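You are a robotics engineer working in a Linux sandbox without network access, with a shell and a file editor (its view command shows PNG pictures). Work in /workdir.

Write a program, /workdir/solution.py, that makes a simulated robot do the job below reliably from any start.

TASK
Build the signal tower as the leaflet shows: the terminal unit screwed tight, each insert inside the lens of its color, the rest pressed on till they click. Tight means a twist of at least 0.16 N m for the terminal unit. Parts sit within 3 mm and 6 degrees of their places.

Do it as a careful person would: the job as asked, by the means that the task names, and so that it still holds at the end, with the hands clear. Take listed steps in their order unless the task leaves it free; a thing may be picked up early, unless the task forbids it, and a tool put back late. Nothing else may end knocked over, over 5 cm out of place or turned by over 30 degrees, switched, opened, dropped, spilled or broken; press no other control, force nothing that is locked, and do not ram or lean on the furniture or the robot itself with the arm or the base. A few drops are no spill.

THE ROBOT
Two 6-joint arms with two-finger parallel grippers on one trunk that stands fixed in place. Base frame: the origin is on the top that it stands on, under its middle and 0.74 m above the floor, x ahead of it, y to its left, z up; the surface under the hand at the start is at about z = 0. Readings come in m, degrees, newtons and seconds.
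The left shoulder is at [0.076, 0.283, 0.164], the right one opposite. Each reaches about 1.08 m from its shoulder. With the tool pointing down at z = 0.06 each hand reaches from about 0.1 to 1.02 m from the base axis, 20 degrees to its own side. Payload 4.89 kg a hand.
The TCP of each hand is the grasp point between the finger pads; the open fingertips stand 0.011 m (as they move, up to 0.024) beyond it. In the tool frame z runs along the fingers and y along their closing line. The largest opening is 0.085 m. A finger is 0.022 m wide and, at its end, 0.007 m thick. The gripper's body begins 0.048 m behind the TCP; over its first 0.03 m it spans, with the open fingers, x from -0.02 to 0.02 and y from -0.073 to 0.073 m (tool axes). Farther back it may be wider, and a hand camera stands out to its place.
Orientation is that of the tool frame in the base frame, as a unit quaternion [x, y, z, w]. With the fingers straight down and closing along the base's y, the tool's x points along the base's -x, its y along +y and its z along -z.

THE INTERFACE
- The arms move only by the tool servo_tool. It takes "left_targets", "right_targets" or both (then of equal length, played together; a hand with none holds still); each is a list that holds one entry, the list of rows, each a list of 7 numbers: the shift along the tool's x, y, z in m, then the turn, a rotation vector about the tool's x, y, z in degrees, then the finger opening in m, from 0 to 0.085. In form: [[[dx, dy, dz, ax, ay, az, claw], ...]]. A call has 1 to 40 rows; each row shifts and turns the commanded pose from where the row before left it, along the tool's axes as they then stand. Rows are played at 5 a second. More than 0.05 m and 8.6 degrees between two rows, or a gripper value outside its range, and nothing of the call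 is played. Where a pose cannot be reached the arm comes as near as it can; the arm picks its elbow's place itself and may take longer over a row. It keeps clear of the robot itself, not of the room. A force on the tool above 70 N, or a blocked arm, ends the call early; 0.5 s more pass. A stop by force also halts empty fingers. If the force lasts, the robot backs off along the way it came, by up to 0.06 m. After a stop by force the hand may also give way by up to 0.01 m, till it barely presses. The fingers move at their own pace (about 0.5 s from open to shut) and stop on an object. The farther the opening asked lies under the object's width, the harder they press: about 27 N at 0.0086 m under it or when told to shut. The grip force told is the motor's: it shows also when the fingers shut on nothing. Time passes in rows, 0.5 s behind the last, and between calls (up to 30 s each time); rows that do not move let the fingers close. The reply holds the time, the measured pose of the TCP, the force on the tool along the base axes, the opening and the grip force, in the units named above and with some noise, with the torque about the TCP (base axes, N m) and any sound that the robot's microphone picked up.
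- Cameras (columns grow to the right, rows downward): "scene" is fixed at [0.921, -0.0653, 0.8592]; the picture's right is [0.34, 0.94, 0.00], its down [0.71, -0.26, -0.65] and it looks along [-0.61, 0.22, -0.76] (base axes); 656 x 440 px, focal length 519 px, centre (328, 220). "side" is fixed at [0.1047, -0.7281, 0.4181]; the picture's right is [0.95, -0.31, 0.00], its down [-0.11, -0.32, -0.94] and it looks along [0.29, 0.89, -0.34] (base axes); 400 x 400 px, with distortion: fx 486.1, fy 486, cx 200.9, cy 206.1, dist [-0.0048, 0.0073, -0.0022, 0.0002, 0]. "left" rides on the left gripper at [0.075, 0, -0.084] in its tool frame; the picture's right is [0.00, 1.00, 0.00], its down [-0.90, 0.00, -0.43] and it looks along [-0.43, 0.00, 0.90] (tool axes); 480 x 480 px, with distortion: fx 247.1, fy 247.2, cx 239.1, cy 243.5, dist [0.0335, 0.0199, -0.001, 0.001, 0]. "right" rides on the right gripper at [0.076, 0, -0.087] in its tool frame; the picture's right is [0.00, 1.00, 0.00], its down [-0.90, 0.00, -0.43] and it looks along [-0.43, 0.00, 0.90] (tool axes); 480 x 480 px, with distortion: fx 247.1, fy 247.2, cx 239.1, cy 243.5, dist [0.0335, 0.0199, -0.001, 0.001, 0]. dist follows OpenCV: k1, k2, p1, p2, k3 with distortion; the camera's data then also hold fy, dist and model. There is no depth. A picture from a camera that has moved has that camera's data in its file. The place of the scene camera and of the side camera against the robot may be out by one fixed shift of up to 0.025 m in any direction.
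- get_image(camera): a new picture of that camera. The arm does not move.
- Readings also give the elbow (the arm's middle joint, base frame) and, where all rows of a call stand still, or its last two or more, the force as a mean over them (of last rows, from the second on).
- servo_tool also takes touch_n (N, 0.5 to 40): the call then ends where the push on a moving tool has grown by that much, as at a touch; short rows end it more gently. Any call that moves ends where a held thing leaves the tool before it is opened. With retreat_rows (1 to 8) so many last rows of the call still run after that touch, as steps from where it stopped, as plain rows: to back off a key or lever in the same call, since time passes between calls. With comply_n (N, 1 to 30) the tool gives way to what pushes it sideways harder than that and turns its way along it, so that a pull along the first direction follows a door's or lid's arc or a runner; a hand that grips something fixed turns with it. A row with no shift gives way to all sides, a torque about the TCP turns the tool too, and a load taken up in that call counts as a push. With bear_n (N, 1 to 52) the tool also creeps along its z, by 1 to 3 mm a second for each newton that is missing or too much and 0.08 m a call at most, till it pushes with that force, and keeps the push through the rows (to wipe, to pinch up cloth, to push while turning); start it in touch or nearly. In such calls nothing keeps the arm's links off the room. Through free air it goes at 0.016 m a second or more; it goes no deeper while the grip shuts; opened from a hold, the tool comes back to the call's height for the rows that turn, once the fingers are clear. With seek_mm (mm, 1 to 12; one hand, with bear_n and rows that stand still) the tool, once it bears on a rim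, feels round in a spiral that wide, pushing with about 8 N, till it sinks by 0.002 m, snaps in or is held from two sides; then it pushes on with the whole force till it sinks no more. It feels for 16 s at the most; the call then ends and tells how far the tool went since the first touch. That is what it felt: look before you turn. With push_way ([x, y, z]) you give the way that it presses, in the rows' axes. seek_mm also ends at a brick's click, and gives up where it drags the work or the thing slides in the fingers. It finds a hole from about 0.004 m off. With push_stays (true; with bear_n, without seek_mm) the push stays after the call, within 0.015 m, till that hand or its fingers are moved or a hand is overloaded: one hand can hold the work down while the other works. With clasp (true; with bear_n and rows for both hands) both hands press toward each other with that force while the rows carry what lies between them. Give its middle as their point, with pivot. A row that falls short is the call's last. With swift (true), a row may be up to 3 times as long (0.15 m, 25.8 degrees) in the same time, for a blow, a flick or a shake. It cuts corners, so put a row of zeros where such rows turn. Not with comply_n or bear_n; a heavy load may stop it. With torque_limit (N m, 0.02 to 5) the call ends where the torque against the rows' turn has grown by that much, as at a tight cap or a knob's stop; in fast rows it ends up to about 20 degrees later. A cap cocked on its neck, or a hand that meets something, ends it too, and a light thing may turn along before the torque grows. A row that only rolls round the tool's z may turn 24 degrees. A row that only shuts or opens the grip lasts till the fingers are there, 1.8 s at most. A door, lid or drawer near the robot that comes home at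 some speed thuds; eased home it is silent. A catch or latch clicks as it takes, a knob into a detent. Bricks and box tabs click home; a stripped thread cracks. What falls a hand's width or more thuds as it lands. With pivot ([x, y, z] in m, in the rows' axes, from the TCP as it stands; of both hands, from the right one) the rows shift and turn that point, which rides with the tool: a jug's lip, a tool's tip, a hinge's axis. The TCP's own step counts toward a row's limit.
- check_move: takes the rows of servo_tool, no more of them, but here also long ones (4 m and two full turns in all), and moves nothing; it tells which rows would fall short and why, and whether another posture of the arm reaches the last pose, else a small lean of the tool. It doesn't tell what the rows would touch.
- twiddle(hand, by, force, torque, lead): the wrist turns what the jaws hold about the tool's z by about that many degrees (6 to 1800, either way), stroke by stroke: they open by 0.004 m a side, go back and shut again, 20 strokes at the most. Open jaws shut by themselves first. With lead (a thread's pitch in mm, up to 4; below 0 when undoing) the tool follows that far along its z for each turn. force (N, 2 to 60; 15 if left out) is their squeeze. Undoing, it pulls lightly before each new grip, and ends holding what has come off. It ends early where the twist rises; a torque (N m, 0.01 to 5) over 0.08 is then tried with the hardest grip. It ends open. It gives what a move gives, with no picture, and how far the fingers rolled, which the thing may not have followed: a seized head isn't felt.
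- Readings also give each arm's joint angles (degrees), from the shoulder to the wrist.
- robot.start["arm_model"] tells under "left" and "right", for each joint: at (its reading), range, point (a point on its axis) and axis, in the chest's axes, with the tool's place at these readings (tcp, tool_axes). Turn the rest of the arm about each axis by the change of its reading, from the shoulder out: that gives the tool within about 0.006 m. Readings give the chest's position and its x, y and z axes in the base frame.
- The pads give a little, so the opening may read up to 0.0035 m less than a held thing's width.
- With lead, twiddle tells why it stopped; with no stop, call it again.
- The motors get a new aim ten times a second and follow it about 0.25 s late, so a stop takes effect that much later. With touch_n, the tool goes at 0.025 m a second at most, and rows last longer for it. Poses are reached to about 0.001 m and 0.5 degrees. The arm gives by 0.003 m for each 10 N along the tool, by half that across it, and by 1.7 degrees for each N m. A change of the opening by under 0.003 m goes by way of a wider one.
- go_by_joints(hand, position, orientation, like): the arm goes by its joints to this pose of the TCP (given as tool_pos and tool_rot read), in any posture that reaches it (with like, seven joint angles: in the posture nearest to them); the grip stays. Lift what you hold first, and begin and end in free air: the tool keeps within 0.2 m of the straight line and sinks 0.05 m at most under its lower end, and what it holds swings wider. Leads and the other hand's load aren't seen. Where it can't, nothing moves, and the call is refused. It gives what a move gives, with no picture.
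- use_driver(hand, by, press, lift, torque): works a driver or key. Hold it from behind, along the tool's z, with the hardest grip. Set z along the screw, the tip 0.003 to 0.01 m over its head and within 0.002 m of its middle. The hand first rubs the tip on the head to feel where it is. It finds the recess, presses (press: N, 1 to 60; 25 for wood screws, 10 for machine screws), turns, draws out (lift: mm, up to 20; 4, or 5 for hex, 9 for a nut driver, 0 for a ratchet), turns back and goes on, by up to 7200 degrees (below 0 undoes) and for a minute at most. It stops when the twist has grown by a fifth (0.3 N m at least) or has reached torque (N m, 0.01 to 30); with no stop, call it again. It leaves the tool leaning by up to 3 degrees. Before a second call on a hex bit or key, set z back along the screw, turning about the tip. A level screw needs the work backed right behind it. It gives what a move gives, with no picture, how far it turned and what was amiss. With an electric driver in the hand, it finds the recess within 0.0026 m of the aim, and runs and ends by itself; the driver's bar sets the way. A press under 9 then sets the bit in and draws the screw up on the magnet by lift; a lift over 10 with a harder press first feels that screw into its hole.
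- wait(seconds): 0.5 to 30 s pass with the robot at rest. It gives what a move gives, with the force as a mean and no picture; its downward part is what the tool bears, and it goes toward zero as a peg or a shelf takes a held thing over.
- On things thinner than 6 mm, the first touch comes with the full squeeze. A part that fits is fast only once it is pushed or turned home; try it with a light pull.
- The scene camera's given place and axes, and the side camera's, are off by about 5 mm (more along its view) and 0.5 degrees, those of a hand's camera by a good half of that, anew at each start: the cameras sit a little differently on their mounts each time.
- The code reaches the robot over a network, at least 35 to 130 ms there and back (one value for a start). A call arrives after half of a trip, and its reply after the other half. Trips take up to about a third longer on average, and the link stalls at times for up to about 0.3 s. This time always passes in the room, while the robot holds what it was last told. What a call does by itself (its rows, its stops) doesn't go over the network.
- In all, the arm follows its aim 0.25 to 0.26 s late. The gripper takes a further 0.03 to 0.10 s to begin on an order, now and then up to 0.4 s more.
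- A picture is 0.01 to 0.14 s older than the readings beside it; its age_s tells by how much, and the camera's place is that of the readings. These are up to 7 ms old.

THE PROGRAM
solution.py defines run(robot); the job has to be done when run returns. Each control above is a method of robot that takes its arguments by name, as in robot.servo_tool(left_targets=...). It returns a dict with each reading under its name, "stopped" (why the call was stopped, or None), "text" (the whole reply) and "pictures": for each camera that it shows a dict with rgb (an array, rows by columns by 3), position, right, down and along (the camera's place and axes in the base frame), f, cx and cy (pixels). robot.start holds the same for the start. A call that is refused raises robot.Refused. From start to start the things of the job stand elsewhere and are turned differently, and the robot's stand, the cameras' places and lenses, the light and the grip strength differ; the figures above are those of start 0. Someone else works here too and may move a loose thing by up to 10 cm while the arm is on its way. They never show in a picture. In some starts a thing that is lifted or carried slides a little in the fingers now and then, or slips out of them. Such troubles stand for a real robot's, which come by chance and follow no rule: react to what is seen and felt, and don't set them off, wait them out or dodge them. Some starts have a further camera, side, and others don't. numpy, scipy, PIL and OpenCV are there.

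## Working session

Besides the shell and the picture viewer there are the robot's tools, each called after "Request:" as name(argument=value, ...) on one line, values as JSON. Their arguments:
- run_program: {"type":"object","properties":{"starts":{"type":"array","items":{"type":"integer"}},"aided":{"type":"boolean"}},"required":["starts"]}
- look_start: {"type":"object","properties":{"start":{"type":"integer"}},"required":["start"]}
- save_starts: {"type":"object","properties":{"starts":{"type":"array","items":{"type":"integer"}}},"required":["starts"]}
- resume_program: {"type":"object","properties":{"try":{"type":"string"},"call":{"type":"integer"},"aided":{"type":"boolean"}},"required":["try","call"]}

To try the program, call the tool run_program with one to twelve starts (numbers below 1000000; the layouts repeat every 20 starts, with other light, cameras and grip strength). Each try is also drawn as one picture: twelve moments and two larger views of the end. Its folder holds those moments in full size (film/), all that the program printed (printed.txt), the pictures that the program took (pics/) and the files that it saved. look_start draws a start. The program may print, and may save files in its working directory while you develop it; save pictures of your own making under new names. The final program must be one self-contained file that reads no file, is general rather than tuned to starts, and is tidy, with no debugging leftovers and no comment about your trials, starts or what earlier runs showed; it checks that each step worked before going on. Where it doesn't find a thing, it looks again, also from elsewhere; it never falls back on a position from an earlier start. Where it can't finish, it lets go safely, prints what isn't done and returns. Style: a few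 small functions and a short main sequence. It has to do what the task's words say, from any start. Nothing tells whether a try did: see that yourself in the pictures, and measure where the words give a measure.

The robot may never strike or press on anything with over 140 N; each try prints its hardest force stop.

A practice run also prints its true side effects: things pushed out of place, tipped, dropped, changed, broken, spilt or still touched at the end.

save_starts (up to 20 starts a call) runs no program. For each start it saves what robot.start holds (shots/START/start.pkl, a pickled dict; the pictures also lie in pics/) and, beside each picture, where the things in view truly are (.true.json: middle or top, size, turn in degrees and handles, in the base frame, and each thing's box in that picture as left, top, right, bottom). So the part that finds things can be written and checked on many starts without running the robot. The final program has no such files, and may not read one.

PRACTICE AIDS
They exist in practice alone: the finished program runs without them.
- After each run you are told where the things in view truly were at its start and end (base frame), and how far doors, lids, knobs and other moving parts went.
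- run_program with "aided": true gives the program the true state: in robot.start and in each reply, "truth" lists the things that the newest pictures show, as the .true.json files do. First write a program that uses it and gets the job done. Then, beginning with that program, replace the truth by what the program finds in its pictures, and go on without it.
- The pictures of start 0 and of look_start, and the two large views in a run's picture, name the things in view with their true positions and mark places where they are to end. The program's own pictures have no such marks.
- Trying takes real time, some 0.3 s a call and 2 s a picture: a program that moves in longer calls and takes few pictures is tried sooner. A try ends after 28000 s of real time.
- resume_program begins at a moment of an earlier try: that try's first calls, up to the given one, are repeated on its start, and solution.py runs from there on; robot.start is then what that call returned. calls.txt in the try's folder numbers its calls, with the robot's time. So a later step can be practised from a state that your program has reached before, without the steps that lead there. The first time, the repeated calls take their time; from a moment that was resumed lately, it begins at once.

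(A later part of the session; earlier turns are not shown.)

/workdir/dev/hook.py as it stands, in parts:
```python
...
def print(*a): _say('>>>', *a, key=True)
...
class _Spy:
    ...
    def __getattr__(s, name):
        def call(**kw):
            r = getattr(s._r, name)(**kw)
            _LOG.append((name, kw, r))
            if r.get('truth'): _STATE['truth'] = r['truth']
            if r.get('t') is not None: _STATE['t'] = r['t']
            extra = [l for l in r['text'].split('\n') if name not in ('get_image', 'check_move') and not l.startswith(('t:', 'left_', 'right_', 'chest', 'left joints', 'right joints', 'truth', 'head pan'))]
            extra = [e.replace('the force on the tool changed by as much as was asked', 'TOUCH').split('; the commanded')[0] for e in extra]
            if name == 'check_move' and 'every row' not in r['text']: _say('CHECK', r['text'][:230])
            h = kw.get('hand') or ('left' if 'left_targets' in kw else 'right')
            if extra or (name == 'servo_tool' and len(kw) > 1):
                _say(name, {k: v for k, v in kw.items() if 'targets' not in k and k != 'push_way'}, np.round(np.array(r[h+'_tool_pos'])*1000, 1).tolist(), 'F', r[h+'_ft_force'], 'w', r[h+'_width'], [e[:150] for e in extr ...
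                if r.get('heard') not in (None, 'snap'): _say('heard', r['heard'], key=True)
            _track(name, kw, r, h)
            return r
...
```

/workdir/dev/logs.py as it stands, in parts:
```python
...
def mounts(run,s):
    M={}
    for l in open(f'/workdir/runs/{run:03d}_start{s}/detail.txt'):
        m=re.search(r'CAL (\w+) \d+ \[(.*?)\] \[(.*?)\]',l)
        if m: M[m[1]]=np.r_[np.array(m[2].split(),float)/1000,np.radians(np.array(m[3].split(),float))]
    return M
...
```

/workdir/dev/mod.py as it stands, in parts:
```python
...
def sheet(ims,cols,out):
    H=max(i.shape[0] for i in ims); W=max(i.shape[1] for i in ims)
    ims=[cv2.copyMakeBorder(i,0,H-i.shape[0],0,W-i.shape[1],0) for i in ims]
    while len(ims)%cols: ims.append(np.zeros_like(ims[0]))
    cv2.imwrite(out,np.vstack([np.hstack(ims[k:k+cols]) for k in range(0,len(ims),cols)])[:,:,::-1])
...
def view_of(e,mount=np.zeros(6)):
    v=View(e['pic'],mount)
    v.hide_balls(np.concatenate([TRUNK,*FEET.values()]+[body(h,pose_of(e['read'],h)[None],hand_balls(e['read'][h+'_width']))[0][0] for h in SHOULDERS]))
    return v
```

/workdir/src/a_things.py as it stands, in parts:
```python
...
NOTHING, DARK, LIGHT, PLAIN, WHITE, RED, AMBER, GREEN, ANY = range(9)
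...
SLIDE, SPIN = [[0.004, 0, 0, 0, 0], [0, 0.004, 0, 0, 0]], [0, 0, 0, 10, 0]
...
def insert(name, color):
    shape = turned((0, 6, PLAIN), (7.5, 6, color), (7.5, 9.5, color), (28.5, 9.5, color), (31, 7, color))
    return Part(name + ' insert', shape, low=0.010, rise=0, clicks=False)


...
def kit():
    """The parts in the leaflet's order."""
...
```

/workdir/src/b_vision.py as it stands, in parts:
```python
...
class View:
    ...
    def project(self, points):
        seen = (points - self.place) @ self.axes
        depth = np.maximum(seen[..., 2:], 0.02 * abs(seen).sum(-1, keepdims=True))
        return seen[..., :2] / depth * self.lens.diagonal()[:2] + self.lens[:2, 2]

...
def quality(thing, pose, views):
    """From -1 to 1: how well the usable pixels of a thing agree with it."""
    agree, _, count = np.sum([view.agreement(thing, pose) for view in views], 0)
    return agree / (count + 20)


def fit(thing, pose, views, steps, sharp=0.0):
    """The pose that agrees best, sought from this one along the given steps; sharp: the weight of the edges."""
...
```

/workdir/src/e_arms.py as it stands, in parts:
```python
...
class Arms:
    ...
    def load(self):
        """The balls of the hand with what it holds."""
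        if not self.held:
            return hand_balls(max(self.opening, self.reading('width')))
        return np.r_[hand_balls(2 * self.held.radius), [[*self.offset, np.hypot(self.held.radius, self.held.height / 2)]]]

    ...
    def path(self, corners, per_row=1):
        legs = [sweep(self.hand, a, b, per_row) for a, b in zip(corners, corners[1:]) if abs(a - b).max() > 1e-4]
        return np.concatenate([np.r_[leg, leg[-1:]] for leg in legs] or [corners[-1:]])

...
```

```bash
cd /workdir && sed -i "s/'truth', 'head pan'))\]/'truth', 'head pan', 'stops so far'))]/" dev/hook.py && cat > tmp/v3.py <<'EOF'
import sys; sys.path.insert(0,'dev')
from mod import *; from logs import *
ims=[]; cap=kit()[-1]
d,P=load(22,11); M=mounts(22,11)
for k in (481,484,487,490,515,524,549):
    e=min(P,key=lambda e:abs(e['k']-k)); v=view_of(e,M[e['hand']])
    t=[t for t in e['truth'] if t['name']=='top cap']
    if not t: continue
    c=np.array(t[0]['centre']); px=v.project(c); r=int(0.04*247/np.linalg.norm(v.place-c)*1.2)
    w=np.s_[max(0,int(px[1])-r):int(px[1])+r,max(0,int(px[0])-r):int(px[0])+r]
    ims+= [cv2.resize(x[w],(240,240),interpolation=cv2.INTER_NEAREST) for x in (v.rgb,cv2.cvtColor((v.evidence[...,WHITE]+100).astype(np.uint8),cv2.COLOR_GRAY2RGB),cv2.cvtColor((v.evidence[...,DARK]+100).astype(np.uint8),cv2.COLOR_GRAY2RGB))]
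    print(k,[round(quality(cap,fit(cap,np.r_[c,0,l],[v],SLIDE),[v]),2) for l in (0,180)])
sheet(ims,6,'tmp/a.png')
EOF
python3 tmp/v3.py; grep -h "fine pick top cap" runs/0{19,20,21,22}_start*/detail.txt | grep -v "tilt" | sed 's/.*q //' | sort -n | uniq -c | tr '\n' ' '
```

```text
481 [np.float64(-0.69), np.float64(0.48)]
484 [np.float64(0.68), np.float64(0.49)]
487 [np.float64(0.6), np.float64(0.48)]
490 [np.float64(0.43), np.float64(0.5)]
515 [np.float64(0.49), np.float64(0.5)]
524 [np.float64(0.47), np.float64(0.5)]
549 [np.float64(0.49), np.float64(0.5)]
      4 0.00       1 0.45       1 0.54       1 0.55       1 0.60       1 0.66       1 0.73       1 0.74       1 0.75       1 0.83       3 0.84       3 0.86       1 0.87       2 0.88       2 0.89       2 0.90       1 0.91       1 0.92       4 0.94      17 0.95       1 0.97       4 0.99       1 1.00 
```

```bash
cd /workdir && wc -l src/* && cat src/a_things.py src/e_arms.py
```

```text
  147 src/a_things.py
  174 src/b_vision.py
   93 src/c_body.py
   99 src/d_bench.py
  191 src/e_arms.py
  358 src/f_task.py
 1062 total
"""Builds the signal tower of the leaflet: terminal unit, three inserts with their lenses, buzzer, cap.

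Things are found by drawing their shapes into the pictures of the hand cameras and moving them till
the colors agree. A pose is (x, y, z, yaw, lean) in m and degrees, of a thing's middle or of a TCP.
"""
import collections
import copy
import itertools

import cv2
import numpy as np
from scipy import ndimage, optimize
from scipy.spatial.transform import Rotation

# ---------------------------------------------------------------- the things

NOTHING, DARK, LIGHT, PLAIN, WHITE, RED, AMBER, GREEN, ANY = range(9)
ANGLES = np.linspace(0, 2 * np.pi, 24, endpoint=False)
CIRCLE = np.c_[np.cos(ANGLES), np.sin(ANGLES), 0 * ANGLES]
SQUARE = np.sign(CIRCLE + [1e-6, 1e-6, 0])
SCREWS = np.array([[x, y, 9.0] for x in (-33, 33) for y in (-33, 33)])
SLIDE, SPIN = [[0.004, 0, 0, 0, 0], [0, 0.004, 0, 0, 0]], [0, 0, 0, 10, 0]


def cos(degrees):
    return np.cos(np.radians(degrees))


def sin(degrees):
    return np.sin(np.radians(degrees))


def wrap(degrees):
    return (degrees + 180) % 360 - 180


def frame(pose):
    """Axes of a pose; with a positive lean the top leans against the direction of the yaw."""
    (c, a), (s, b) = cos(pose.T[3:]), sin(pose.T[3:])
    return np.array([[c * a, s * a, b], [-s, c, 0 * c], [-c * b, -s * b, a]]).T


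def turned(*profile, at=(0, 0)):
    """Convex pieces (corners, color) of a round body; profile: (height, radius, color from there on) in mm."""
    rings = [(CIRCLE * radius + [*at, z]) / 1000 for z, radius, _ in profile]
    return [(np.r_[low, high], step[2]) for low, high, step in zip(rings, rings[1:], profile)]


def slab(half_x, half_y, height, color, ridge=None):
    """The convex piece of a box in mm, or of a wedge with its ridge at this x."""
    foot = SQUARE * [half_x, half_y, 0]
    top = foot + [0, 0, height] if ridge is None else foot * [0, 1, 0] + [ridge, 0, height]
    return [(np.r_[foot, top] / 1000, color)]


class Thing:
    """A shape of convex pieces, listed from the bottom up, and its pose once it is found."""

    def __init__(self, name, pieces):
        corners = np.array([piece[0] for piece in pieces])
        self.name, self.colors, self.pose = name, [piece[1] for piece in pieces], None
        self.radius, _, self.height = corners.max((0, 1))
        self.corners = corners - [0, 0, self.height / 2]
        self.levels = np.maximum.accumulate(self.corners[:, :, 2].mean(1)) + 1e-6 * np.arange(len(pieces))


class Fixture(Thing):
    """A thing that stays where it is; steps: the boxes (x, half x, half y, top) in mm that it fills."""
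    postures = [(yaw, 0) for yaw in range(-45, 46, 15)]

    def __init__(self, name, pieces, steps):
        super().__init__(name, pieces)
        self.steps = np.array(steps) / 1000

    def resting(self, x, y, yaw, lean, support):
        return np.array([x, y, self.height / 2, yaw, lean])

    def freedom(self, pose):
        return [*np.multiply(SLIDE, self.radius / 0.02), SPIN]

    def blocks(self):
        x, y, _, yaw, _ = self.pose
        return [(x + at * cos(yaw), y + at * sin(yaw), yaw, half_x, half_y, 0, top) for at, half_x, half_y, top in self.steps]


class Part(Thing):
    """A part of the tower; low: how near to its foot the pads may come, rise: what it adds to the tower."""
    postures = [(0, 0), (0, 180)] + [(yaw, 90) for yaw in range(0, 360, 30)]

    def __init__(self, name, pieces, low, rise, clicks):
        super().__init__(name, pieces)
        self.low, self.rise, self.clicks = low, rise, clicks
        self.push = 20 if clicks else 7  # the force that seats it
        self.gape = 2 * self.radius + 0.024  # the opening with which the fingers come to it

    def resting(self, x, y, yaw, lean, support):
        """Its pose where it stands, lies or leans on a surface."""
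        return np.array([x, y, support + abs(cos(lean)) * self.height / 2 + abs(sin(lean)) * self.radius, yaw, lean])

    def freedom(self, pose):
        return [*SLIDE, SPIN] if pose[4] % 180 else SLIDE

    def blocks(self):
        x, y, z, yaw, lean = self.pose
        top = z + self.resting(x, y, yaw, lean, 0)[2]
        if abs(sin(lean)) > 0.9:
            return [(x, y, yaw, self.height / 2 + abs(cos(lean)) * self.radius, self.radius, 0, top)]
        return [(x, y, yaw, abs(sin(lean)) * self.height / 2, 0, self.radius, top)]


def socket(z):
    """The black spigot of a module, with the gold contact in its socket."""
    return turned((z, 20.5, DARK), (z + 7, 20.5, DARK)) + turned((z + 1, 4.5, AMBER), (z + 1, 4.5, AMBER))


def insert(name, color):
    shape = turned((0, 6, PLAIN), (7.5, 6, color), (7.5, 9.5, color), (28.5, 9.5, color), (31, 7, color))
    return Part(name + ' insert', shape, low=0.010, rise=0, clicks=False)


def lens(name, color):
    shape = turned((0, 26.5, color), (36, 26.5, DARK), (44, 26.5, DARK)) + socket(44)
    return Part(name + ' lens', shape, low=0.015, rise=0.044, clicks=True)


def kit():
    """The parts in the leaflet's order."""
    terminal = turned((0, 26.5, DARK), (36, 26.5, DARK)) + socket(36)
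    buzzer = turned((0, 26.5, PLAIN), (30, 26.5, LIGHT), (30, 26.5, DARK)) + socket(30)[:1]
    cap = turned((0, 26.5, PLAIN), (15.5, 26.5, WHITE), (20, 12, WHITE))
    return [Part('terminal unit', terminal, low=0.007, rise=0.036, clicks=False),
            insert('green', GREEN), lens('green', GREEN), insert('amber', AMBER), lens('amber', AMBER),
            insert('red', RED), lens('red', RED),
            Part('buzzer', buzzer, low=0.005, rise=0.030, clicks=True),
            Part('top cap', cap, low=0.003, rise=0.020, clicks=True)]


def fixtures():
    """The leaflet on its stand, the base plate with its post, and the lamp stand."""
    screws = [turned((8.1, 5.4, DARK), (9.5, 4.5, DARK), at=screw[:2])[0] for screw in SCREWS]
    post = turned((8, 13, PLAIN), (30, 13, PLAIN)) + turned((30, 10, PLAIN), (44, 10, PLAIN))
    stairs = [(7.5 * k, 100 - 7.5 * k, 213, 27 * (k + 1)) for k in range(10)]
    return (Fixture('leaflet', slab(96, 210, 265, ANY, ridge=50), stairs),
            Fixture('base plate', slab(45, 45, 8, LIGHT) + screws + post, [(0, 45, 45, 8), (0, 12, 12, 44)]),
            Fixture('lamp stand', slab(22.5, 80, 12, LIGHT), [(0, 23, 80, 12)]))


# ---------------------------------------------------------------- moving

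OPEN, HOVER = 0.085, 0.075
OTHER = {'left': 'right', 'right': 'left'}
PARKED = (-0.251, 0.638, 0.38, 145, 0)


def raised(pose, by):
    return pose + [0, 0, by, 0, 0]


def level(pose, z):
    return raised(pose, z - pose[2])


def mirrored(hand, x, y, z, yaw, lean):
    """A pose of the left hand, or its mirror image for the right one."""
    side = np.sign(SHOULDERS[hand][1])
    return np.array([x, side * y, z, side * yaw, lean])


def lean_toward(pose, yaw):
    """The lean of a thing as seen in the upright plane of this yaw."""
    axis = frame(pose)[:, 2]
    return np.degrees(np.arctan2(-axis[0] * cos(yaw) - axis[1] * sin(yaw), axis[2]))


class Arms:
    """The two arms: one works while the other is parked behind."""

    def __init__(self, robot, bench):
        self.robot, self.bench, self.reply = robot, bench, robot.start
        self.hand, self.opening, self.sounds = 'left', OPEN, ''
        self.mounts = {hand: np.zeros(6) for hand in OTHER}
        self.held = self.offset = self.angle = None  # the held part, its middle in the tool's frame, its lean in there

    def reading(self, name, hand=None):
        return self.reply[f'{hand or self.hand}_{name}']

    def pose(self, hand=None):
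        axes = Rotation.from_quat(self.reading('tool_rot', hand)).as_matrix() @ DOWN
        turns = np.arctan2([-axes[0, 1], axes[2, 0]], [axes[1, 1], axes[2, 2]])
        return np.r_[self.reading('tool_pos', hand), np.degrees(turns)]

    def balls(self, hand):
        return body(hand, self.pose(hand)[None], hand_balls(self.reading('width', hand)))[0][0]

    def blocks(self, hand, but=()):
        """Everything that this hand has to keep clear of, once it is the working one."""
        other = OTHER[hand]
        idle = self.balls(other) if hand == self.hand else body(other, mirrored(other, *PARKED)[None], hand_balls(OPEN))[0][0]
        own = np.r_[TRUNK[::2], FEET[other][-1:], idle[29::2]]
        return self.bench.blocks(but=[self.held, *but]) + [(x, y, 0, 0, 0, radius, z + radius) for x, y, z, radius in own]

    def look(self):
        view = View(self.robot.get_image(camera=self.hand)['pictures'][self.hand], self.mounts[self.hand])
        view.hide_balls(np.concatenate([TRUNK, *FEET.values(), *map(self.balls, OTHER)]))
        return view

    def note(self, reply):
        """Takes in the reply to a move and returns why that was stopped, if it was."""
        stopped = reply['stopped'] or ''
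        self.sounds += reply.get('heard') or ''
        self.reply = self.robot.wait(seconds=0.5) if 'left the tool' in stopped else reply
        if self.held and self.reading('width') < self.held.radius:
            part, part.pose, self.held = self.held, None, None
            raise Trouble(f'the {part.name} slipped out of the fingers')
        return stopped

    def clicked(self):
        """Whether a catch was heard to take, and not to come undone since."""
        return self.sounds.rfind('snap') > self.sounds.rfind('pop')

    def rows(self, poses):
        """The rows that lead from the measured pose through these poses."""
        places = np.r_[[self.reading('tool_pos')], np.array(poses)[:, :3]]
        turns = Rotation.concatenate([Rotation.from_quat(self.reading('tool_rot')), Rotation.from_matrix(frame(np.array(poses)) @ DOWN)])
        shifts = turns[:-1].inv().apply(np.diff(places, axis=0))
        return np.c_[shifts, (turns[:-1].inv() * turns[1:]).as_rotvec(degrees=True), np.full(len(poses), self.opening)].tolist()

    def play(self, rows, **options):
        return self.note(self.robot.servo_tool(**{self.hand + '_targets': [rows]}, **options))

    def follow(self, poses):
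        for first in range(0, len(poses), 40):
            stopped = self.play(self.rows(poses[first:first + 40]))
            if stopped:
                raise Trouble(f'the {self.hand} arm was stopped: {stopped}')
        if np.linalg.norm((self.pose() - poses[-1])[:3]) > 0.015:
            raise Trouble(f'the {self.hand} arm fell short')

    def straight(self, goal, step):
        change = goal - self.pose()
        change[3] = wrap(change[3])
        count = int(max(np.linalg.norm(change[:3]) / step, np.hypot(*change[3:]) / 6)) + 1
        return np.linspace(goal - change, goal, count + 1)[1:]

    def go(self, goal, step=0.025):
        self.follow(self.straight(goal, step))

    def line_up(self, goal):
        """Comes down on a pose slowly, which is more exact."""
        self.go(raised(goal, 0.008))
        self.go(goal, step=0.0015)
        self.go(goal)

    def rise(self):
        """Lifts the hand clear of what it was at."""
        pose = self.pose()
        self.go(raised(pose, np.clip(0.34 - pose[2], 0, HOVER)))

    def feel(self, goal, force, step=0.002):
        """Goes slowly toward a pose and tells whether it met something with this force on the way."""
        return bool(self.play(self.rows(self.straight(goal, step))[:40], touch_n=force))

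    def seek(self, force):
        """Feels round for the place under the held part, presses it in, and tells whether it went in."""
        down = -UP @ frame(self.pose()) @ DOWN
        return 'it sank' in self.play([[0] * 6 + [self.opening]] * 2, bear_n=force, seek_mm=4, push_way=down.tolist())

    def grip(self, opening):
        self.opening = opening
        self.play([[0] * 6 + [opening]])

    def load(self):
        """The balls of the hand with what it holds."""
        if not self.held:
            return hand_balls(max(self.opening, self.reading('width')))
        return np.r_[hand_balls(2 * self.held.radius), [[*self.offset, np.hypot(self.held.radius, self.held.height / 2)]]]

    def ways(self, goal):
        """Lists of corners that may lead to a goal: first plain ones, then ones with a detour."""
        start = self.pose()
        direct = np.r_[[start], sweep(self.hand, start, goal, 10)]
        heights = np.arange(max(start[2], goal[2]), 0.52, 0.04)
        climbs = [level(direct[int(share * len(direct))], start[2]) for share in (0, 0.4, 0.7)]
        yield [[start, goal]] + [[start, at, level(at, z), level(goal, z), goal] for at in climbs for z in heights]
        draw = np.random.default_rng(0).uniform
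        detours = draw([0.1, -0.5, 0.12, -180, 0], [0.5, 0.5, 0.48, 180, 0], (150, 5))
        yield [[start, level(start, max(at[2], start[2])), at, level(goal, max(at[2], goal[2])), goal] for at in detours]

    def path(self, corners, per_row=1):
        legs = [sweep(self.hand, a, b, per_row) for a, b in zip(corners, corners[1:]) if abs(a - b).max() > 1e-4]
        return np.concatenate([np.r_[leg, leg[-1:]] for leg in legs] or [corners[-1:]])

    def travel(self, goal, then=()):
        """Goes to a pose by a short, clear way, if from there the arm also reaches the further poses."""
        balls, blocks = self.load(), self.blocks(self.hand)
        for ways in self.ways(goal):
            costs = []
            for corners in ways:
                poses = self.path(corners, 2)
                gaps = clearance(self.hand, poses, balls, blocks)
                height = poses[:, 2].sum() * (10 if self.held else 1)
                costs.append(len(poses) + height + 100 * (ramp(gaps, 0.025, 0) ** 2).sum() if gaps.min() > 0.001 else np.inf)
            for k in np.argsort(costs)[:min(3, np.isfinite(costs).sum())]:
                poses = self.path(ways[k])
                samples = poses[::-1][::len(poses) // 30 + 1][::-1]
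                verdict = self.robot.check_move(**{self.hand + '_targets': [self.rows([*samples, *then])]})['text']
                if 'no clear posture' in verdict:
                    return False
                if 'fall short' not in verdict:
                    self.follow(poses)
                    return True
        return False

    def use(self, hand):
        """Parks the other arm and makes this one the working one."""
        self.opening = OPEN
        if hand != self.hand and not self.travel(mirrored(self.hand, *PARKED)):
            raise Trouble(f'the {self.hand} arm finds no way out of the way')
        self.hand = hand

    def take(self, part):
        """Notes how a part sits in the hand."""
        tool = self.pose()
        self.held, self.offset = part, (part.pose - tool)[:3] @ frame(tool) @ DOWN * [1, 0, 1]
        self.angle = wrap(lean_toward(part.pose, tool[3]) - tool[4])

    def carrying_to(self, pose):
        """The TCP's pose at which the held part has this pose."""
        tool = pose - [0, 0, 0, 0, self.angle]
        return tool - [*(frame(tool) @ DOWN @ self.offset), 0, 0]

    def release(self, pose):
        """Eases the push on the held part, which has been brought to this pose, and lets go."""
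        self.grip(0.0)
        part, part.pose, self.held = self.held, pose, None
        self.grip(part.gape)
```

```bash
cd /workdir && cat src/f_task.py
```

```text
# ---------------------------------------------------------------- looking round

HOME = (0.36, 0.3, 0.4, 0, 0)
SURVEY = [(0.36, 0.3, 0.42, 0, 12), (0.34, -0.02, 0.42, 0, 12), (0.25, -0.22, 0.38, -90, 0), (0.25, 0.05, 0.38, -90, 0)]
RING = np.array([(-150, 0, 0.24), (-90, 20, 0.25), (-30, 0, 0.22), (30, 25, 0.26), (90, 0, 0.22), (150, 15, 0.25)])
CAMERA, SIGHT = np.array([0.075, 0, -0.084]), np.array([-0.43, 0, 0.9])


def looking_at(spot, yaw, lean, distance):
    pose = np.array([0, 0, 0, yaw, lean])
    return pose + [*(spot - frame(pose) @ DOWN @ (CAMERA + distance * SIGHT)), 0, 0]


def look_from(arms, poses):
    """The views from those of these poses that the working arm can get to."""
    arms.opening = OPEN
    clear = clearance(arms.hand, np.array(poses), arms.load(), arms.blocks(arms.hand)) > 0.01
    return [arms.look() for pose in itertools.compress(poses, clear) if arms.travel(pose)]


def look_round(arms, spot, sights):
    """Views of a spot from several sides; sights: (yaw against the arm's heading, lean, distance)."""
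    facing = heading(arms.hand, spot)
    return look_from(arms, [looking_at(spot, facing + yaw, lean, distance) for yaw, lean, distance in sights])


def survey(arms):
    return look_from(arms, [mirrored(arms.hand, *pose) for pose in SURVEY])


def screw_sightings(plate, view):
    """The screws of the base plate that a view shows: their places on the plate and their pixels."""
    screw = Thing('screw', turned((0, 5.4, DARK), (1.4, 4.5, DARK)))
    pose = fit(plate, plate.pose, [view], plate.freedom(plate.pose))
    for place in SCREWS / 1000:
        guess = level(pose, 0) + [*(frame(pose) @ place), 0, 0]
        seen = fit_finely(screw, guess, [view], np.multiply(SLIDE, 0.5))
        if view.shows(screw, seen) and quality(screw, seen, [view]) > 0.2 and abs(seen - guess).max() < 0.005:
            yield view, place, view.project(seen[:3])


def calibrate(arms, views):
    """Finds how the working hand's camera sits on its mount, and with it the very middle of the base plate."""
    plate = arms.bench.plate
    for sights in (RING, RING + [30, 0, 0.02]):
        views = views + look_round(arms, level(plate.pose, 0.02)[:3], sights)
        sightings = [sighting for view in views if view.shows(plate, plate.pose) for sighting in screw_sightings(plate, view)]
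        if len(sightings) >= 12:
            break
    else:
        raise Trouble('the screws of the base plate are not seen well enough')

    def misses(x):
        for view in views:
            view.remount(x[:6])
        axes = frame(np.array([0, 0, 0, x[8], 0]))
        return np.r_[np.ravel([view.project(axes @ place + [*x[6:8], 0]) - pixel for view, place, pixel in sightings]), 30 * x[:6]]

    best = optimize.least_squares(misses, np.r_[np.zeros(6), plate.pose[[0, 1, 3]]], loss='soft_l1', f_scale=0.3, x_scale='jac')
    misses(best.x)
    arms.mounts[arms.hand], plate.pose[[0, 1, 3]] = best.x[:6], best.x[6:]
    return views


def explore(arms):
    """Finds everything on the bench, and calibrates both hand cameras."""
    bench, views = arms.bench, {hand: [] for hand in OTHER}
    for arms.hand in OTHER:
        arms.go(level(arms.pose(), HOME[2]))
        if not arms.travel(mirrored(arms.hand, *HOME)):
            raise Trouble(f'the {arms.hand} arm finds no way back from where it starts')
    for hand in OTHER:
        arms.use(hand)
        views[hand] = survey(arms)
        seen = views['left'] + views['right']
        bench.measure_mat(seen)
        if bench.find([bench.leaflet], seen, 0.14) and bench.find([bench.plate], seen, 0.07):
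            break
    else:
        raise Trouble('the base plate and the leaflet are not both in sight')
    for hand in (arms.hand, OTHER[arms.hand]):
        arms.use(hand)
        views[hand] = calibrate(arms, views[hand] or survey(arms))
    bench.find([bench.stand], views['left'] + views['right'], 0.035)
    bench.find(bench.parts, views['left'] + views['right'])


def search(arms):
    """Looks for the missing parts: first round the hand, then all over the bench with either hand."""
    bench, views, spot = arms.bench, [], level(arms.pose(), 0)[:3]
    for stage in range(4):
        if stage == 2:
            arms.use(OTHER[arms.hand])
        views += survey(arms) if stage in (1, 2) else look_round(arms, spot, [(-100, 0, 0.42), (0, 0, 0.42), (100, 0, 0.42)])
        if views and bench.update(views):
            bench.check_insert(views)
            if bench.find(bench.missing(), views):
                return
    raise Trouble('not found: ' + ', '.join(part.name for part in bench.missing()))


# ---------------------------------------------------------------- taking and setting down

STEEP, STEEPER = 50, 62  # how far a hand may lean on the bench and on the tower


def grasp_pose(part, yaw, lean):
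    """The TCP's pose at which the pads take a part deeply, yet keep off its foot and off the bench."""
    pose = np.array([0, 0, 0, yaw, lean], float)
    axis, fingers = frame(part.pose)[:, 2], -frame(pose)[:, 2]
    across = fingers - (fingers @ axis) * axis
    depth = part.height / 2 - part.low - 0.011 * np.linalg.norm(across)
    tips = part.pose[:3] + np.sign(fingers @ axis - 1e-3) * depth * axis + 0.007 * across
    floor = part.pose[2] - part.resting(*part.pose[[0, 1, 3, 4]], 0)[2]
    tips[2] = max(tips[2], floor + 0.003 + 0.011 * abs(sin(lean)))
    return pose + [*(tips - fingertip(2 * part.radius) * fingers), 0, 0]


def column_gaps(hand, poses, part, blocks):
    """The clearance of the way straight down to each of these poses, with the fingers open for a part."""
    column = np.concatenate([raised(poses, by) for by in np.linspace(0, HOVER, 4)])
    return clearance(hand, column, hand_balls(part.gape), blocks).reshape(4, -1).min(0)


def grasps(arms, part, extra=()):
    """The clear grasps of a part as (cost, hand, pose), the best first."""
    if abs(sin(part.pose[4])) < 0.1:
        attitudes = itertools.product(range(0, 360, 15), range(-45, 46, 15))
    else:
        attitudes = itertools.product((part.pose[3], part.pose[3] + 180), np.arange(-60, 46, 7.5))
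    poses = np.array([grasp_pose(part, yaw, lean) for yaw, lean in attitudes])
    angles = np.array([abs(wrap(lean_toward(part.pose, pose[3]) - pose[4])) for pose in poses])
    regrasps = np.digitize(angles, [STEEPER - 1, 90 + STEEP - 1])
    found = []
    for hand in OTHER:
        gaps = column_gaps(hand, poses, part, arms.blocks(hand, [part]) + list(extra))
        twist = abs(wrap(poses[:, 3] - heading(hand, part.pose[:3])))
        costs = 3 * ramp(gaps, 0.025, 0) ** 2 + (angles + abs(poses[:, 4])) / 30 + 5 * regrasps + twist / 300 + 0.6 * (hand != arms.hand)
        found += [(cost, hand, pose) for cost, gap, pose in zip(costs, gaps, poses) if gap > 0.003]
    return sorted(found, key=lambda grasp: grasp[0])


def hover_over(arms, part, options):
    """Brings an open hand over a part and returns the one of these grasps that it is lined up for."""
    for hand in dict.fromkeys(hand for _, hand, _ in options):
        arms.use(hand)
        for pose in [pose for _, taker, pose in options if taker == hand][:30]:
            if arms.travel(raised(pose, HOVER), then=[pose]):
                return pose
    raise Trouble(f'no hand gets at the {part.name}')


def pick(arms, part):
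    """Takes a part and lifts it; it is looked at from above, and again between the open fingers."""
    bench, grasp, was = arms.bench, hover_over(arms, part, grasps(arms, part)), part.pose
    view = arms.look()
    part.pose = seen = bench.confirm(part, [view])
    bench.update([view])
    if seen is None or part.pose is not seen:
        raise Trouble(f'the {part.name} is not where it was')
    grasp = grasp_pose(part, grasp[3] + (part.pose - was)[3], grasp[4])
    arms.grip(part.gape)
    arms.go(raised(grasp, 0.06 - part.low))
    if arms.feel(grasp, 5, step=0.005) and arms.pose()[2] > grasp[2] + 0.003:
        raise Trouble(f'the fingers met something beside the {part.name}')
    arms.go(grasp)
    if bench.confirm(part, [arms.look()]) is None:
        raise Trouble(f'the {part.name} is not between the fingers')
    arms.grip(0.0)
    if abs(arms.reading('width') - 2 * part.radius) > 0.005:
        arms.grip(part.gape)
        raise Trouble(f'the fingers missed the {part.name}')
    arms.take(part)
    arms.rise()


def carry(arms, targets):
    """Carries the held part over the best of these poses and returns that one."""
    poses = np.array([arms.carrying_to(target) for target in targets])
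    gaps = column_gaps(arms.hand, raised(poses, 0.008), arms.held, arms.blocks(arms.hand))
    turn = abs(wrap(poses[:, 3] - heading(arms.hand, poses[:, :3])) - wrap(arms.pose()[3] - heading(arms.hand, arms.pose()[:3])))
    costs = 3 * ramp(gaps, 0.04, 0) ** 2 + turn / 200 + np.linalg.norm((poses - arms.pose())[:, :2], axis=1)
    for k in [k for k in np.argsort(costs) if gaps[k] > 0.003][:30]:
        if arms.travel(raised(poses[k], HOVER), then=[poses[k]]):
            return targets[k]
    raise Trouble(f'no way is clear for the {arms.held.name}')


def set_down(arms):
    """Sets the held part on a free spot that is easy to get at, as near to upright as the hand can lean."""
    part, bench = arms.held, arms.bench
    lean = 90 * np.sign(arms.angle) * np.ceil((abs(arms.angle) - STEEP) / 90)
    spots = GRID[50:175:6, 125:325:6].reshape(-1, 3)
    room = distance(np.c_[spots, 0 * spots[:, 0]], arms.blocks(arms.hand) + [(*bench.plate.pose[:2], 0, 0, 0, 0.09, 0.25)])
    spots = spots[np.argsort(np.linalg.norm(spots - arms.pose()[:3], axis=1) / 6 - np.minimum(room, 0.1))[:12]]
    target = carry(arms, [part.resting(x, y, yaw, lean, 0) for x, y, _ in spots for yaw in range(0, 360, 30)])
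    arms.go(raised(arms.carrying_to(target), 0.025))
    arms.feel(raised(arms.carrying_to(target), -0.008), 3)
    arms.release(target)
    arms.rise()


def let_go(arms):
    """Leaves the working hand empty and lifted."""
    arms.rise()
    if arms.held:
        set_down(arms)


def in_the_way(arms, part):
    """A loose part that keeps the hand from this one or from the tower, or that the tower is going to hide."""
    seat = arms.bench.seat(part)
    tower = [(*seat[:2], 0, 0, 0, 0.027, seat[2] + part.height / 2)]
    for other in arms.bench.loose()[1:]:
        at_part = np.linalg.norm((other.pose - part.pose)[:2]) < 0.1 and not grasps(arms, part)
        at_tower = np.linalg.norm((other.pose - seat)[:2]) < 0.05 + other.radius
        options = len(grasps(arms, other))
        if options and (at_part or at_tower or len(grasps(arms, other, tower)) < min(8, options / 2)):
            return other
    return None


# ---------------------------------------------------------------- building

def went_in(arms, pose):
    return arms.clicked() or arms.pose()[2] < pose[2] + 0.003


def put_on(arms, part):
    """Fetches a part, brings it down on the tower and presses it into its place."""
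    pick(arms, part)
    for _ in range(3):
        if abs(arms.angle) > STEEPER:
            set_down(arms)
            pick(arms, part)
    seat = arms.bench.seat(part)
    pose = arms.carrying_to(carry(arms, [seat + [0, 0, 0, yaw, 0] for yaw in range(0, 360, 15)]))
    arms.line_up(raised(pose, 0.03))
    arms.sounds = ''
    arms.feel(raised(pose, -0.006), part.push)
    if not (went_in(arms, pose) or arms.seek(part.push) or went_in(arms, pose)):
        raise Trouble(f'the {part.name} does not go into its place')
    arms.release(seat)


def screw_tight(arms, part):
    """Turns the terminal unit down its thread till it is tight."""
    part.pose = raised(part.pose, 0.006)
    grasp = grasp_pose(part, arms.pose()[3], 0)
    arms.go(grasp)
    for _ in range(5):
        if 'torque asked' in arms.note(arms.robot.twiddle(hand=arms.hand, by=540, force=15, torque=0.25, lead=2.0)):
            arms.grip(part.gape)
            arms.go(grasp)
            return
    raise Trouble(f'the {part.name} does not get tight')


def press_top(arms, part):
    """Presses on a part with shut fingers and returns by how much its top stands too high."""
    seat = arms.bench.seat(part)
    top = np.array([*seat[:2], seat[2] + part.height / 2 + fingertip(0), arms.pose()[3], 0])
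    arms.go(level(arms.pose(), top[2] + 0.03))
    arms.opening = 0.0
    arms.line_up(raised(top, 0.018))
    arms.feel(raised(top, -0.012), part.push)
    over = arms.pose()[2] - top[2]
    arms.go(raised(top, 0.02))
    arms.opening = OPEN
    arms.rise()
    return over


def straighten(arms, part):
    """Looks whether the tower leans; if so, centres its top part between the fingers and tells that it did."""
    off = (fit_finely(part, part.pose, [arms.look()], SLIDE) - part.pose)[:3]
    if np.linalg.norm(off) < 0.0015:
        return False
    across = [grasp for grasp in grasps(arms, part) if abs(frame(grasp[2])[:, 1] @ off) > 0.98 * np.linalg.norm(off)]
    arms.line_up(hover_over(arms, part, across))
    arms.grip(2 * part.radius - 0.002)
    arms.grip(part.gape)
    return True


def check_home(arms, part):
    """Makes sure that a part stands straight, at its height, and that its catch has clicked."""
    part.pose = arms.bench.seat(part)
    over = press_top(arms, part)
    for _ in range(3):
        if not (part.clicks and over > -0.002 and straighten(arms, part)):
            break
        over = press_top(arms, part)
    if abs(over) > 0.002 or (part.clicks and not arms.clicked()):
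        part.pose = raised(part.pose, over) if over > -0.002 else None
        raise Trouble(f'the {part.name} is not home')


def next_step(arms):
    """Fits the next part of the leaflet, or moves one that is in its way."""
    bench = arms.bench
    if bench.missing():
        search(arms)
    part = bench.loose()[0]
    other = in_the_way(arms, part)
    if other:
        pick(arms, other)
        set_down(arms)
        return
    put_on(arms, part)
    if not bench.built:
        screw_tight(arms, part)
    check_home(arms, part)
    bench.built.append(part)


def build(arms):
    """Does step after step; one that goes wrong is begun anew with an empty hand."""
    bench, tries, troubled = arms.bench, collections.Counter(), False
    while bench.loose():
        tries[len(bench.built)] += 1
        if tries[len(bench.built)] > 12:
            raise Trouble(f'the {bench.loose()[0].name} could not be fitted')
        try:
            if troubled:
                let_go(arms)
            next_step(arms)
            troubled = False
        except (Trouble, arms.robot.Refused) as trouble:
            print(f'{trouble}; trying again')
            troubled = True


def withdraw(arms):
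    """Sets down what the hand still holds, at worst right where it is, and takes the hand away from the work."""
    for right_here in (False, False, True):
        try:
            if right_here and arms.held:
                arms.feel(level(arms.pose(), 0.02), 3, step=0.015)
                arms.release(None)
            let_go(arms)
            arms.opening = OPEN
            arms.travel(mirrored(arms.hand, *HOME))
            return
        except (Trouble, arms.robot.Refused) as trouble:
            print(trouble)


def run(robot):
    bench = Bench()
    arms = Arms(robot, bench)
    try:
        explore(arms)
        build(arms)
        print('The signal tower is built.')
    except (Trouble, robot.Refused) as trouble:
        print(f'Stopped: {trouble}. Not fitted: {", ".join(part.name for part in bench.loose())}.')
    withdraw(arms)
```

```bash
cd /workdir && cat src/d_bench.py; cat dev/build.sh; cat dev/hook.py
```

```text
# ---------------------------------------------------------------- what is where

POST_TOP, SPIGOT = 0.030, 0.007


class Trouble(Exception):
    """A step did not work out."""


class Bench:
    """What is known of the things and of the mat that they lie on."""

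    def __init__(self):
        self.parts, self.built = kit(), []
        self.leaflet, self.plate, self.stand = self.fixtures = fixtures()
        self.mat = None

    def known(self, but=()):
        return [thing for thing in (*self.fixtures, *self.parts) if thing.pose is not None and thing not in but]

    def loose(self):
        return [part for part in self.parts if part not in self.built]

    def missing(self):
        return [part for part in self.loose() if part.pose is None]

    def seat(self, part):
        """The pose of a part in the finished tower."""
        below = self.parts[:self.parts.index(part)]
        return part.resting(*self.plate.pose[:2], 0, 0, POST_TOP + sum(lower.rise for lower in below))

    def support(self, x, y):
        """The height of the surface at this spot."""
        if self.plate.pose is not None and np.hypot(*([x, y] - self.plate.pose[:2])) < 0.02:
            return POST_TOP + sum(part.rise for part in self.built) + SPIGOT / 2
        for flat in self.known(but=[self.leaflet, *self.parts]):
            _, half_x, half_y, top = flat.steps[0]
            if (abs(([x, y, 0] - flat.pose[:3]) @ frame(flat.pose))[:2] < [half_x, half_y]).all():
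                return top
        return 0.0

    def blocks(self, but=()):
        """The things and the back wall as obstacles; till the leaflet is found, it may stand anywhere ahead."""
        if self.leaflet.pose is None:
            return [(1, 0, 0, 0.65, 1, 0, self.leaflet.height)]
        return [(self.mat[1][0] + 1.015, 0, 0, 1, 2, 0, 2)] + [block for thing in self.known(but) for block in thing.blocks()]

    def measure_mat(self, views):
        patches, _ = ndimage.label(ndimage.binary_opening(filled(views, 0) < 0.5, iterations=2))
        cells = GRID[patches == np.bincount(patches[patches > 0]).argmax()][:, :2]
        self.mat = cells.min(0) + 0.02, cells.max(0) - 0.02

    def best_guess(self, wanted, spot, views):
        """Which of the wanted things explains a lump best, and at which pose."""
        views = [view for view in views if view.sample(view.usable, np.array([[[*spot, 0.02]]])) > 0] or views
        near = sorted(views, key=lambda view: np.linalg.norm(view.place - [*spot, 0]))[:5]
        guesses = [(thing, thing.resting(*spot, *posture, self.support(*spot))) for thing in wanted for posture in thing.postures]
        guesses.sort(key=lambda guess: -score(*guess, near))
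        guesses = guesses[:4] + [guess for guess in guesses[4:] if not guess[1][3:].any() and score(*guess, near) > 0]
        fitted = [(thing, fit(thing, pose, near, thing.freedom(pose))) for thing, pose in guesses]
        return max(fitted, key=lambda guess: score(*guess, views, sharp=1.0))

    def find(self, wanted, views, least=0.01):
        """Gives a pose to each of the wanted things that the views show; tells whether all are found."""
        wanted, tower = list(wanted), [] if self.plate.pose is None else [self.plate.pose[:2]]
        for height in (0.012, 0.024, 0.012):
            if not wanted:
                break
            rest = [view.without(self.known(but=wanted), self.mat) for view in views]
            guesses = [self.best_guess(wanted, spot, rest) for spot in lumps(filled(rest, height) > 0.6, least) + tower]
            for thing, pose in sorted(guesses, key=lambda guess: -score(*guess, rest)):
                taken = [block for part in self.known(but=[*self.fixtures, *wanted]) for block in part.blocks()]
                free = distance(np.r_[pose[:2], pose[2] + 0.006, 0.006], taken) > 0
                if thing in wanted and free and quality(thing, pose, rest) > 0.35:
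                    thing.pose = pose
                    wanted.remove(thing)
        return not wanted

    def confirm(self, part, views):
        """The exact pose of a part if the views show it where it was, else None."""
        rest = [view.without(self.known(but=[part])) for view in views]
        pose = fit_finely(part, part.pose, rest, part.freedom(part.pose))
        return pose if quality(part, pose, rest) > 0.25 and np.linalg.norm((pose - part.pose)[:3]) < 0.008 else None

    def update(self, views):
        """Forgets the loose parts that are gone from where they were, and seeks the missing ones."""
        for part in self.known(but=[*self.fixtures, *self.built]):
            plain = any(view.without(self.known(but=[part])).shows(part, part.pose) for view in views)
            if plain and self.confirm(part, views) is None:
                part.pose = None
        return self.find(self.missing(), views)

    def check_insert(self, views):
        """Counts a bare insert as missing again if the views show that it has been knocked out of its socket."""
        for part in self.built[-1:]:
            if not part.rise and quality(part, part.pose, [view.without(self.loose()) for view in views]) < -0.3:
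                self.built.pop().pose = None


#!/bin/bash
cd /workdir; if [ "$1" = final ]; then cat src/*.py > solution.py; else cat src/*.py dev/hook.py $1 > solution.py; fi; python3 -c "import ast;ast.parse(open('solution.py').read())"; wc -l solution.py


# ======== development hook ========
import pickle as _pickle, time as _time, traceback as _tb, os as _os, builtins as _bi
_LOG = []; _STATE = dict(truth=None, t=0.0); _KEY = []; _DETAIL = []
_NAME = {'insert': 'led insert', 'lens': 'lens module', 'unit': 'terminal unit', 'buzzer': 'buzzer', 'cap': 'top cap', 'leaflet': 'leaflet', 'stand': 'lamp stand'}
def _say(*a, key=False):
    line = f"[{len(_LOG):3d} t={_STATE['t']:.0f}] " + ' '.join(map(str, a)); _DETAIL.append(line)
    if key: _KEY.append(line[:170])
def print(*a): _say('>>>', *a, key=True)
def _err(thing, pose=None):
    pose = thing.pose if pose is None else pose
    if pose is None: return 'None'
    ts = [t for t in _STATE['truth'] or [] if t['name'] == _NAME.get(thing.name.split()[-1])]
    txt = f"{np.round(pose[:3]*1000,1).tolist()}" + (f" yaw {pose[3]:.0f} lean {pose[4]:.1f}" if abs(pose[4]) > 0.5 else '')
    if not ts: return txt
    t = min(ts, key=lambda t: np.linalg.norm(t['centre'] - pose[:3]))
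    return txt + f" err {np.round((pose[:3]-t['centre'])*1000,1).tolist()}" + (f" true tilt {t['tilt']}" if t['tilt'] else '')
class _Spy:
    def __init__(s, robot): s._r, s.start, s.Refused = robot, robot.start, robot.Refused
    def __getattr__(s, name):
        def call(**kw):
            r = getattr(s._r, name)(**kw)
            _LOG.append((name, kw, r))
            if r.get('truth'): _STATE['truth'] = r['truth']
            if r.get('t') is not None: _STATE['t'] = r['t']
            extra = [l for l in r['text'].split('\n') if name not in ('get_image', 'check_move') and not l.startswith(('t:', 'left_', 'right_', 'chest', 'left joints', 'right joints', 'truth', 'head pan', 'stops so far'))]
            extra = [e.replace('the force on the tool changed by as much as was asked', 'TOUCH').split('; the commanded')[0] for e in extra]
            if name == 'check_move' and 'every row' not in r['text']: _say('CHECK', r['text'][:230])
            h = kw.get('hand') or ('left' if 'left_targets' in kw else 'right')
            if extra or (name == 'servo_tool' and len(kw) > 1):
                _say(name, {k: v for k, v in kw.items() if 'targets' not in k and k != 'push_way'}, np.round(np.array(r[h+'_tool_pos'])*1000, 1).tolist(), 'F', r[h+'_ft_force'], 'w', r[h+'_width'], [e[:150] for e in extra])
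                if r.get('heard') not in (None, 'snap'): _say('heard', r['heard'], key=True)
            _track(name, kw, r, h)
            return r
        return call
_TR = dict(rel=None, loose={})
def _track(name, kw, r, h):
    arms = _STATE.get('arms')
    if not arms or not r.get('truth') or name in ('get_image', 'check_move'): return
    if arms.held:
        h = arms.hand; p = np.array(r[h+'_tool_pos']); R = Rotation.from_quat(r[h+'_tool_rot']).as_matrix()
        ts = [t for t in r['truth'] if t['name'] == _NAME[arms.held.name.split()[-1]]]
        if not ts: _say('    TRACK held part not in truth'); return
        t = min(ts, key=lambda t: np.linalg.norm(t['centre'] - p))
        rel = np.r_[(t['centre'] - p) @ R * 1000, t['tilt'] - abs(np.degrees(np.arccos(np.clip(-R[2, 2], -1, 1))))]
        if _TR['rel'] is None: _TR['rel'] = rel
        if abs(rel - _TR['rel'])[:3].max() > 1.8 or abs(rel - _TR['rel'])[3] > 2.5:
            _say('    TRACK slide', arms.held.name, np.round(_TR['rel'], 1), '->', np.round(rel, 1), 'tcp', np.round(p*1000), kw.get('touch_n', '')); _TR['rel'] = rel
    else: _TR['rel'] = None
_init = Arms.__init__
def _init2(s, *a): _init(s, *a); _STATE['arms'] = s
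Arms.__init__ = _init2
def _wrap(owner, name, after):
    f = owner[name] if isinstance(owner, dict) else getattr(owner, name)
    def g(*a, **k):
        before = after(a, None, True)
        r = f(*a, **k); after(a, (r, before), False); return r
    owner.__setitem__(name, g) if isinstance(owner, dict) else setattr(owner, name, g)
def _find(a, r, pre):
    if pre: return list(a[1]), _time.process_time()
    for t in r[1][0]: _say('  find', t.name, _err(t))
def _cal(a, r, pre):
    if not pre: m = a[0].mounts[a[0].hand]; _say('CAL', a[0].hand, len(r[0]), np.round(m[:3]*1000, 1), np.round(np.degrees(m[3:]), 2), np.round(a[0].bench.plate.pose*[1000, 1000, 1000, 1, 1], 2))
def _fine(a, r, pre):
    if not pre and isinstance(a[0], Part):
        import sys; who = sys._getframe(5).f_code.co_name
        q, moved = quality(a[0], r[0], a[2]), r[0] - a[1]
        if who == 'pick' or q < 0.4 or np.linalg.norm(moved[:3]) > 0.005:
            _say('  fine', who, a[0].name, _err(a[0], r[0]), 'moved', np.round(moved*[1000, 1000, 1000, 1, 1], 1).tolist(), 'q %.2f' % q)
def _step(tag, key):
    def f(a, r, pre):
        if pre: _say(tag, *[x.name for x in a[1:] if isinstance(x, Thing)], a[0].held.name if a[0].held else '', a[0].hand, key=key)
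        elif tag in ('hover',) : _say(' ', tag, '->', a[0].hand, np.round(r[0], 4))
    return f
_wrap(Bench, 'find', _find); _wrap(globals(), 'calibrate', _cal); _wrap(globals(), 'fit_finely', _fine)
for _n, _t, _k in (('put_on', '=== PUT ON', False), ('search', 'SEARCH', True), ('set_down', 'SETDOWN', True), ('hover_over', 'hover', False), ('press_top', 'top', False)):
    if _n in globals(): _wrap(globals(), _n, _step(_t, _k))
def _stack(arms, tag, key=False):
    axis = arms.bench.plate.pose[:2]
    ts = sorted((t for t in _STATE['truth'] or [] if np.hypot(*(t['centre'][:2] - axis)) < 0.02 and 'insert' not in t['name']), key=lambda t: t['centre'][2])
    _say('STACK', tag, ' '.join('(%.1f,%.1f,%d|%d)' % (*((np.array(t['centre'])-[*axis,0])*1000)[:2], round(t['centre'][2]*1000), t['tilt']) for t in ts[-1:]), [t['tilt'] for t in ts], key=key)
_ff = fit_finely
def fit_finely(thing, pose, views, steps, **k):
    import sys
    r = _ff(thing, pose, views, steps, **k)
    if sys._getframe(1).f_code.co_name == 'straighten':
        _stack(_STATE['arms'], '%s seen %s q %.2f' % (thing.name, np.round((r - pose)[:2]*1000, 1), quality(thing, r, views)), key=np.hypot(*(r - pose)[:2]) > 0.0015)
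    return r
_run = run
def run(robot):
    np.set_printoptions(suppress=True, linewidth=200)
    try: (globals().get('_experiment') or _run)(_Spy(robot))
    except Exception: _bi.print(_tb.format_exc()); raise
    finally:
        _say('cpu', round(_time.process_time(), 1), key=True)
        _bi.print('\n'.join(_KEY)); open('detail.txt', 'w').write('\n'.join(_DETAIL) + '\n')
        if not _os.environ.get('NOLOG'): _pickle.dump(dict(start=robot.start, log=_LOG), open('log.pkl', 'wb'))
```

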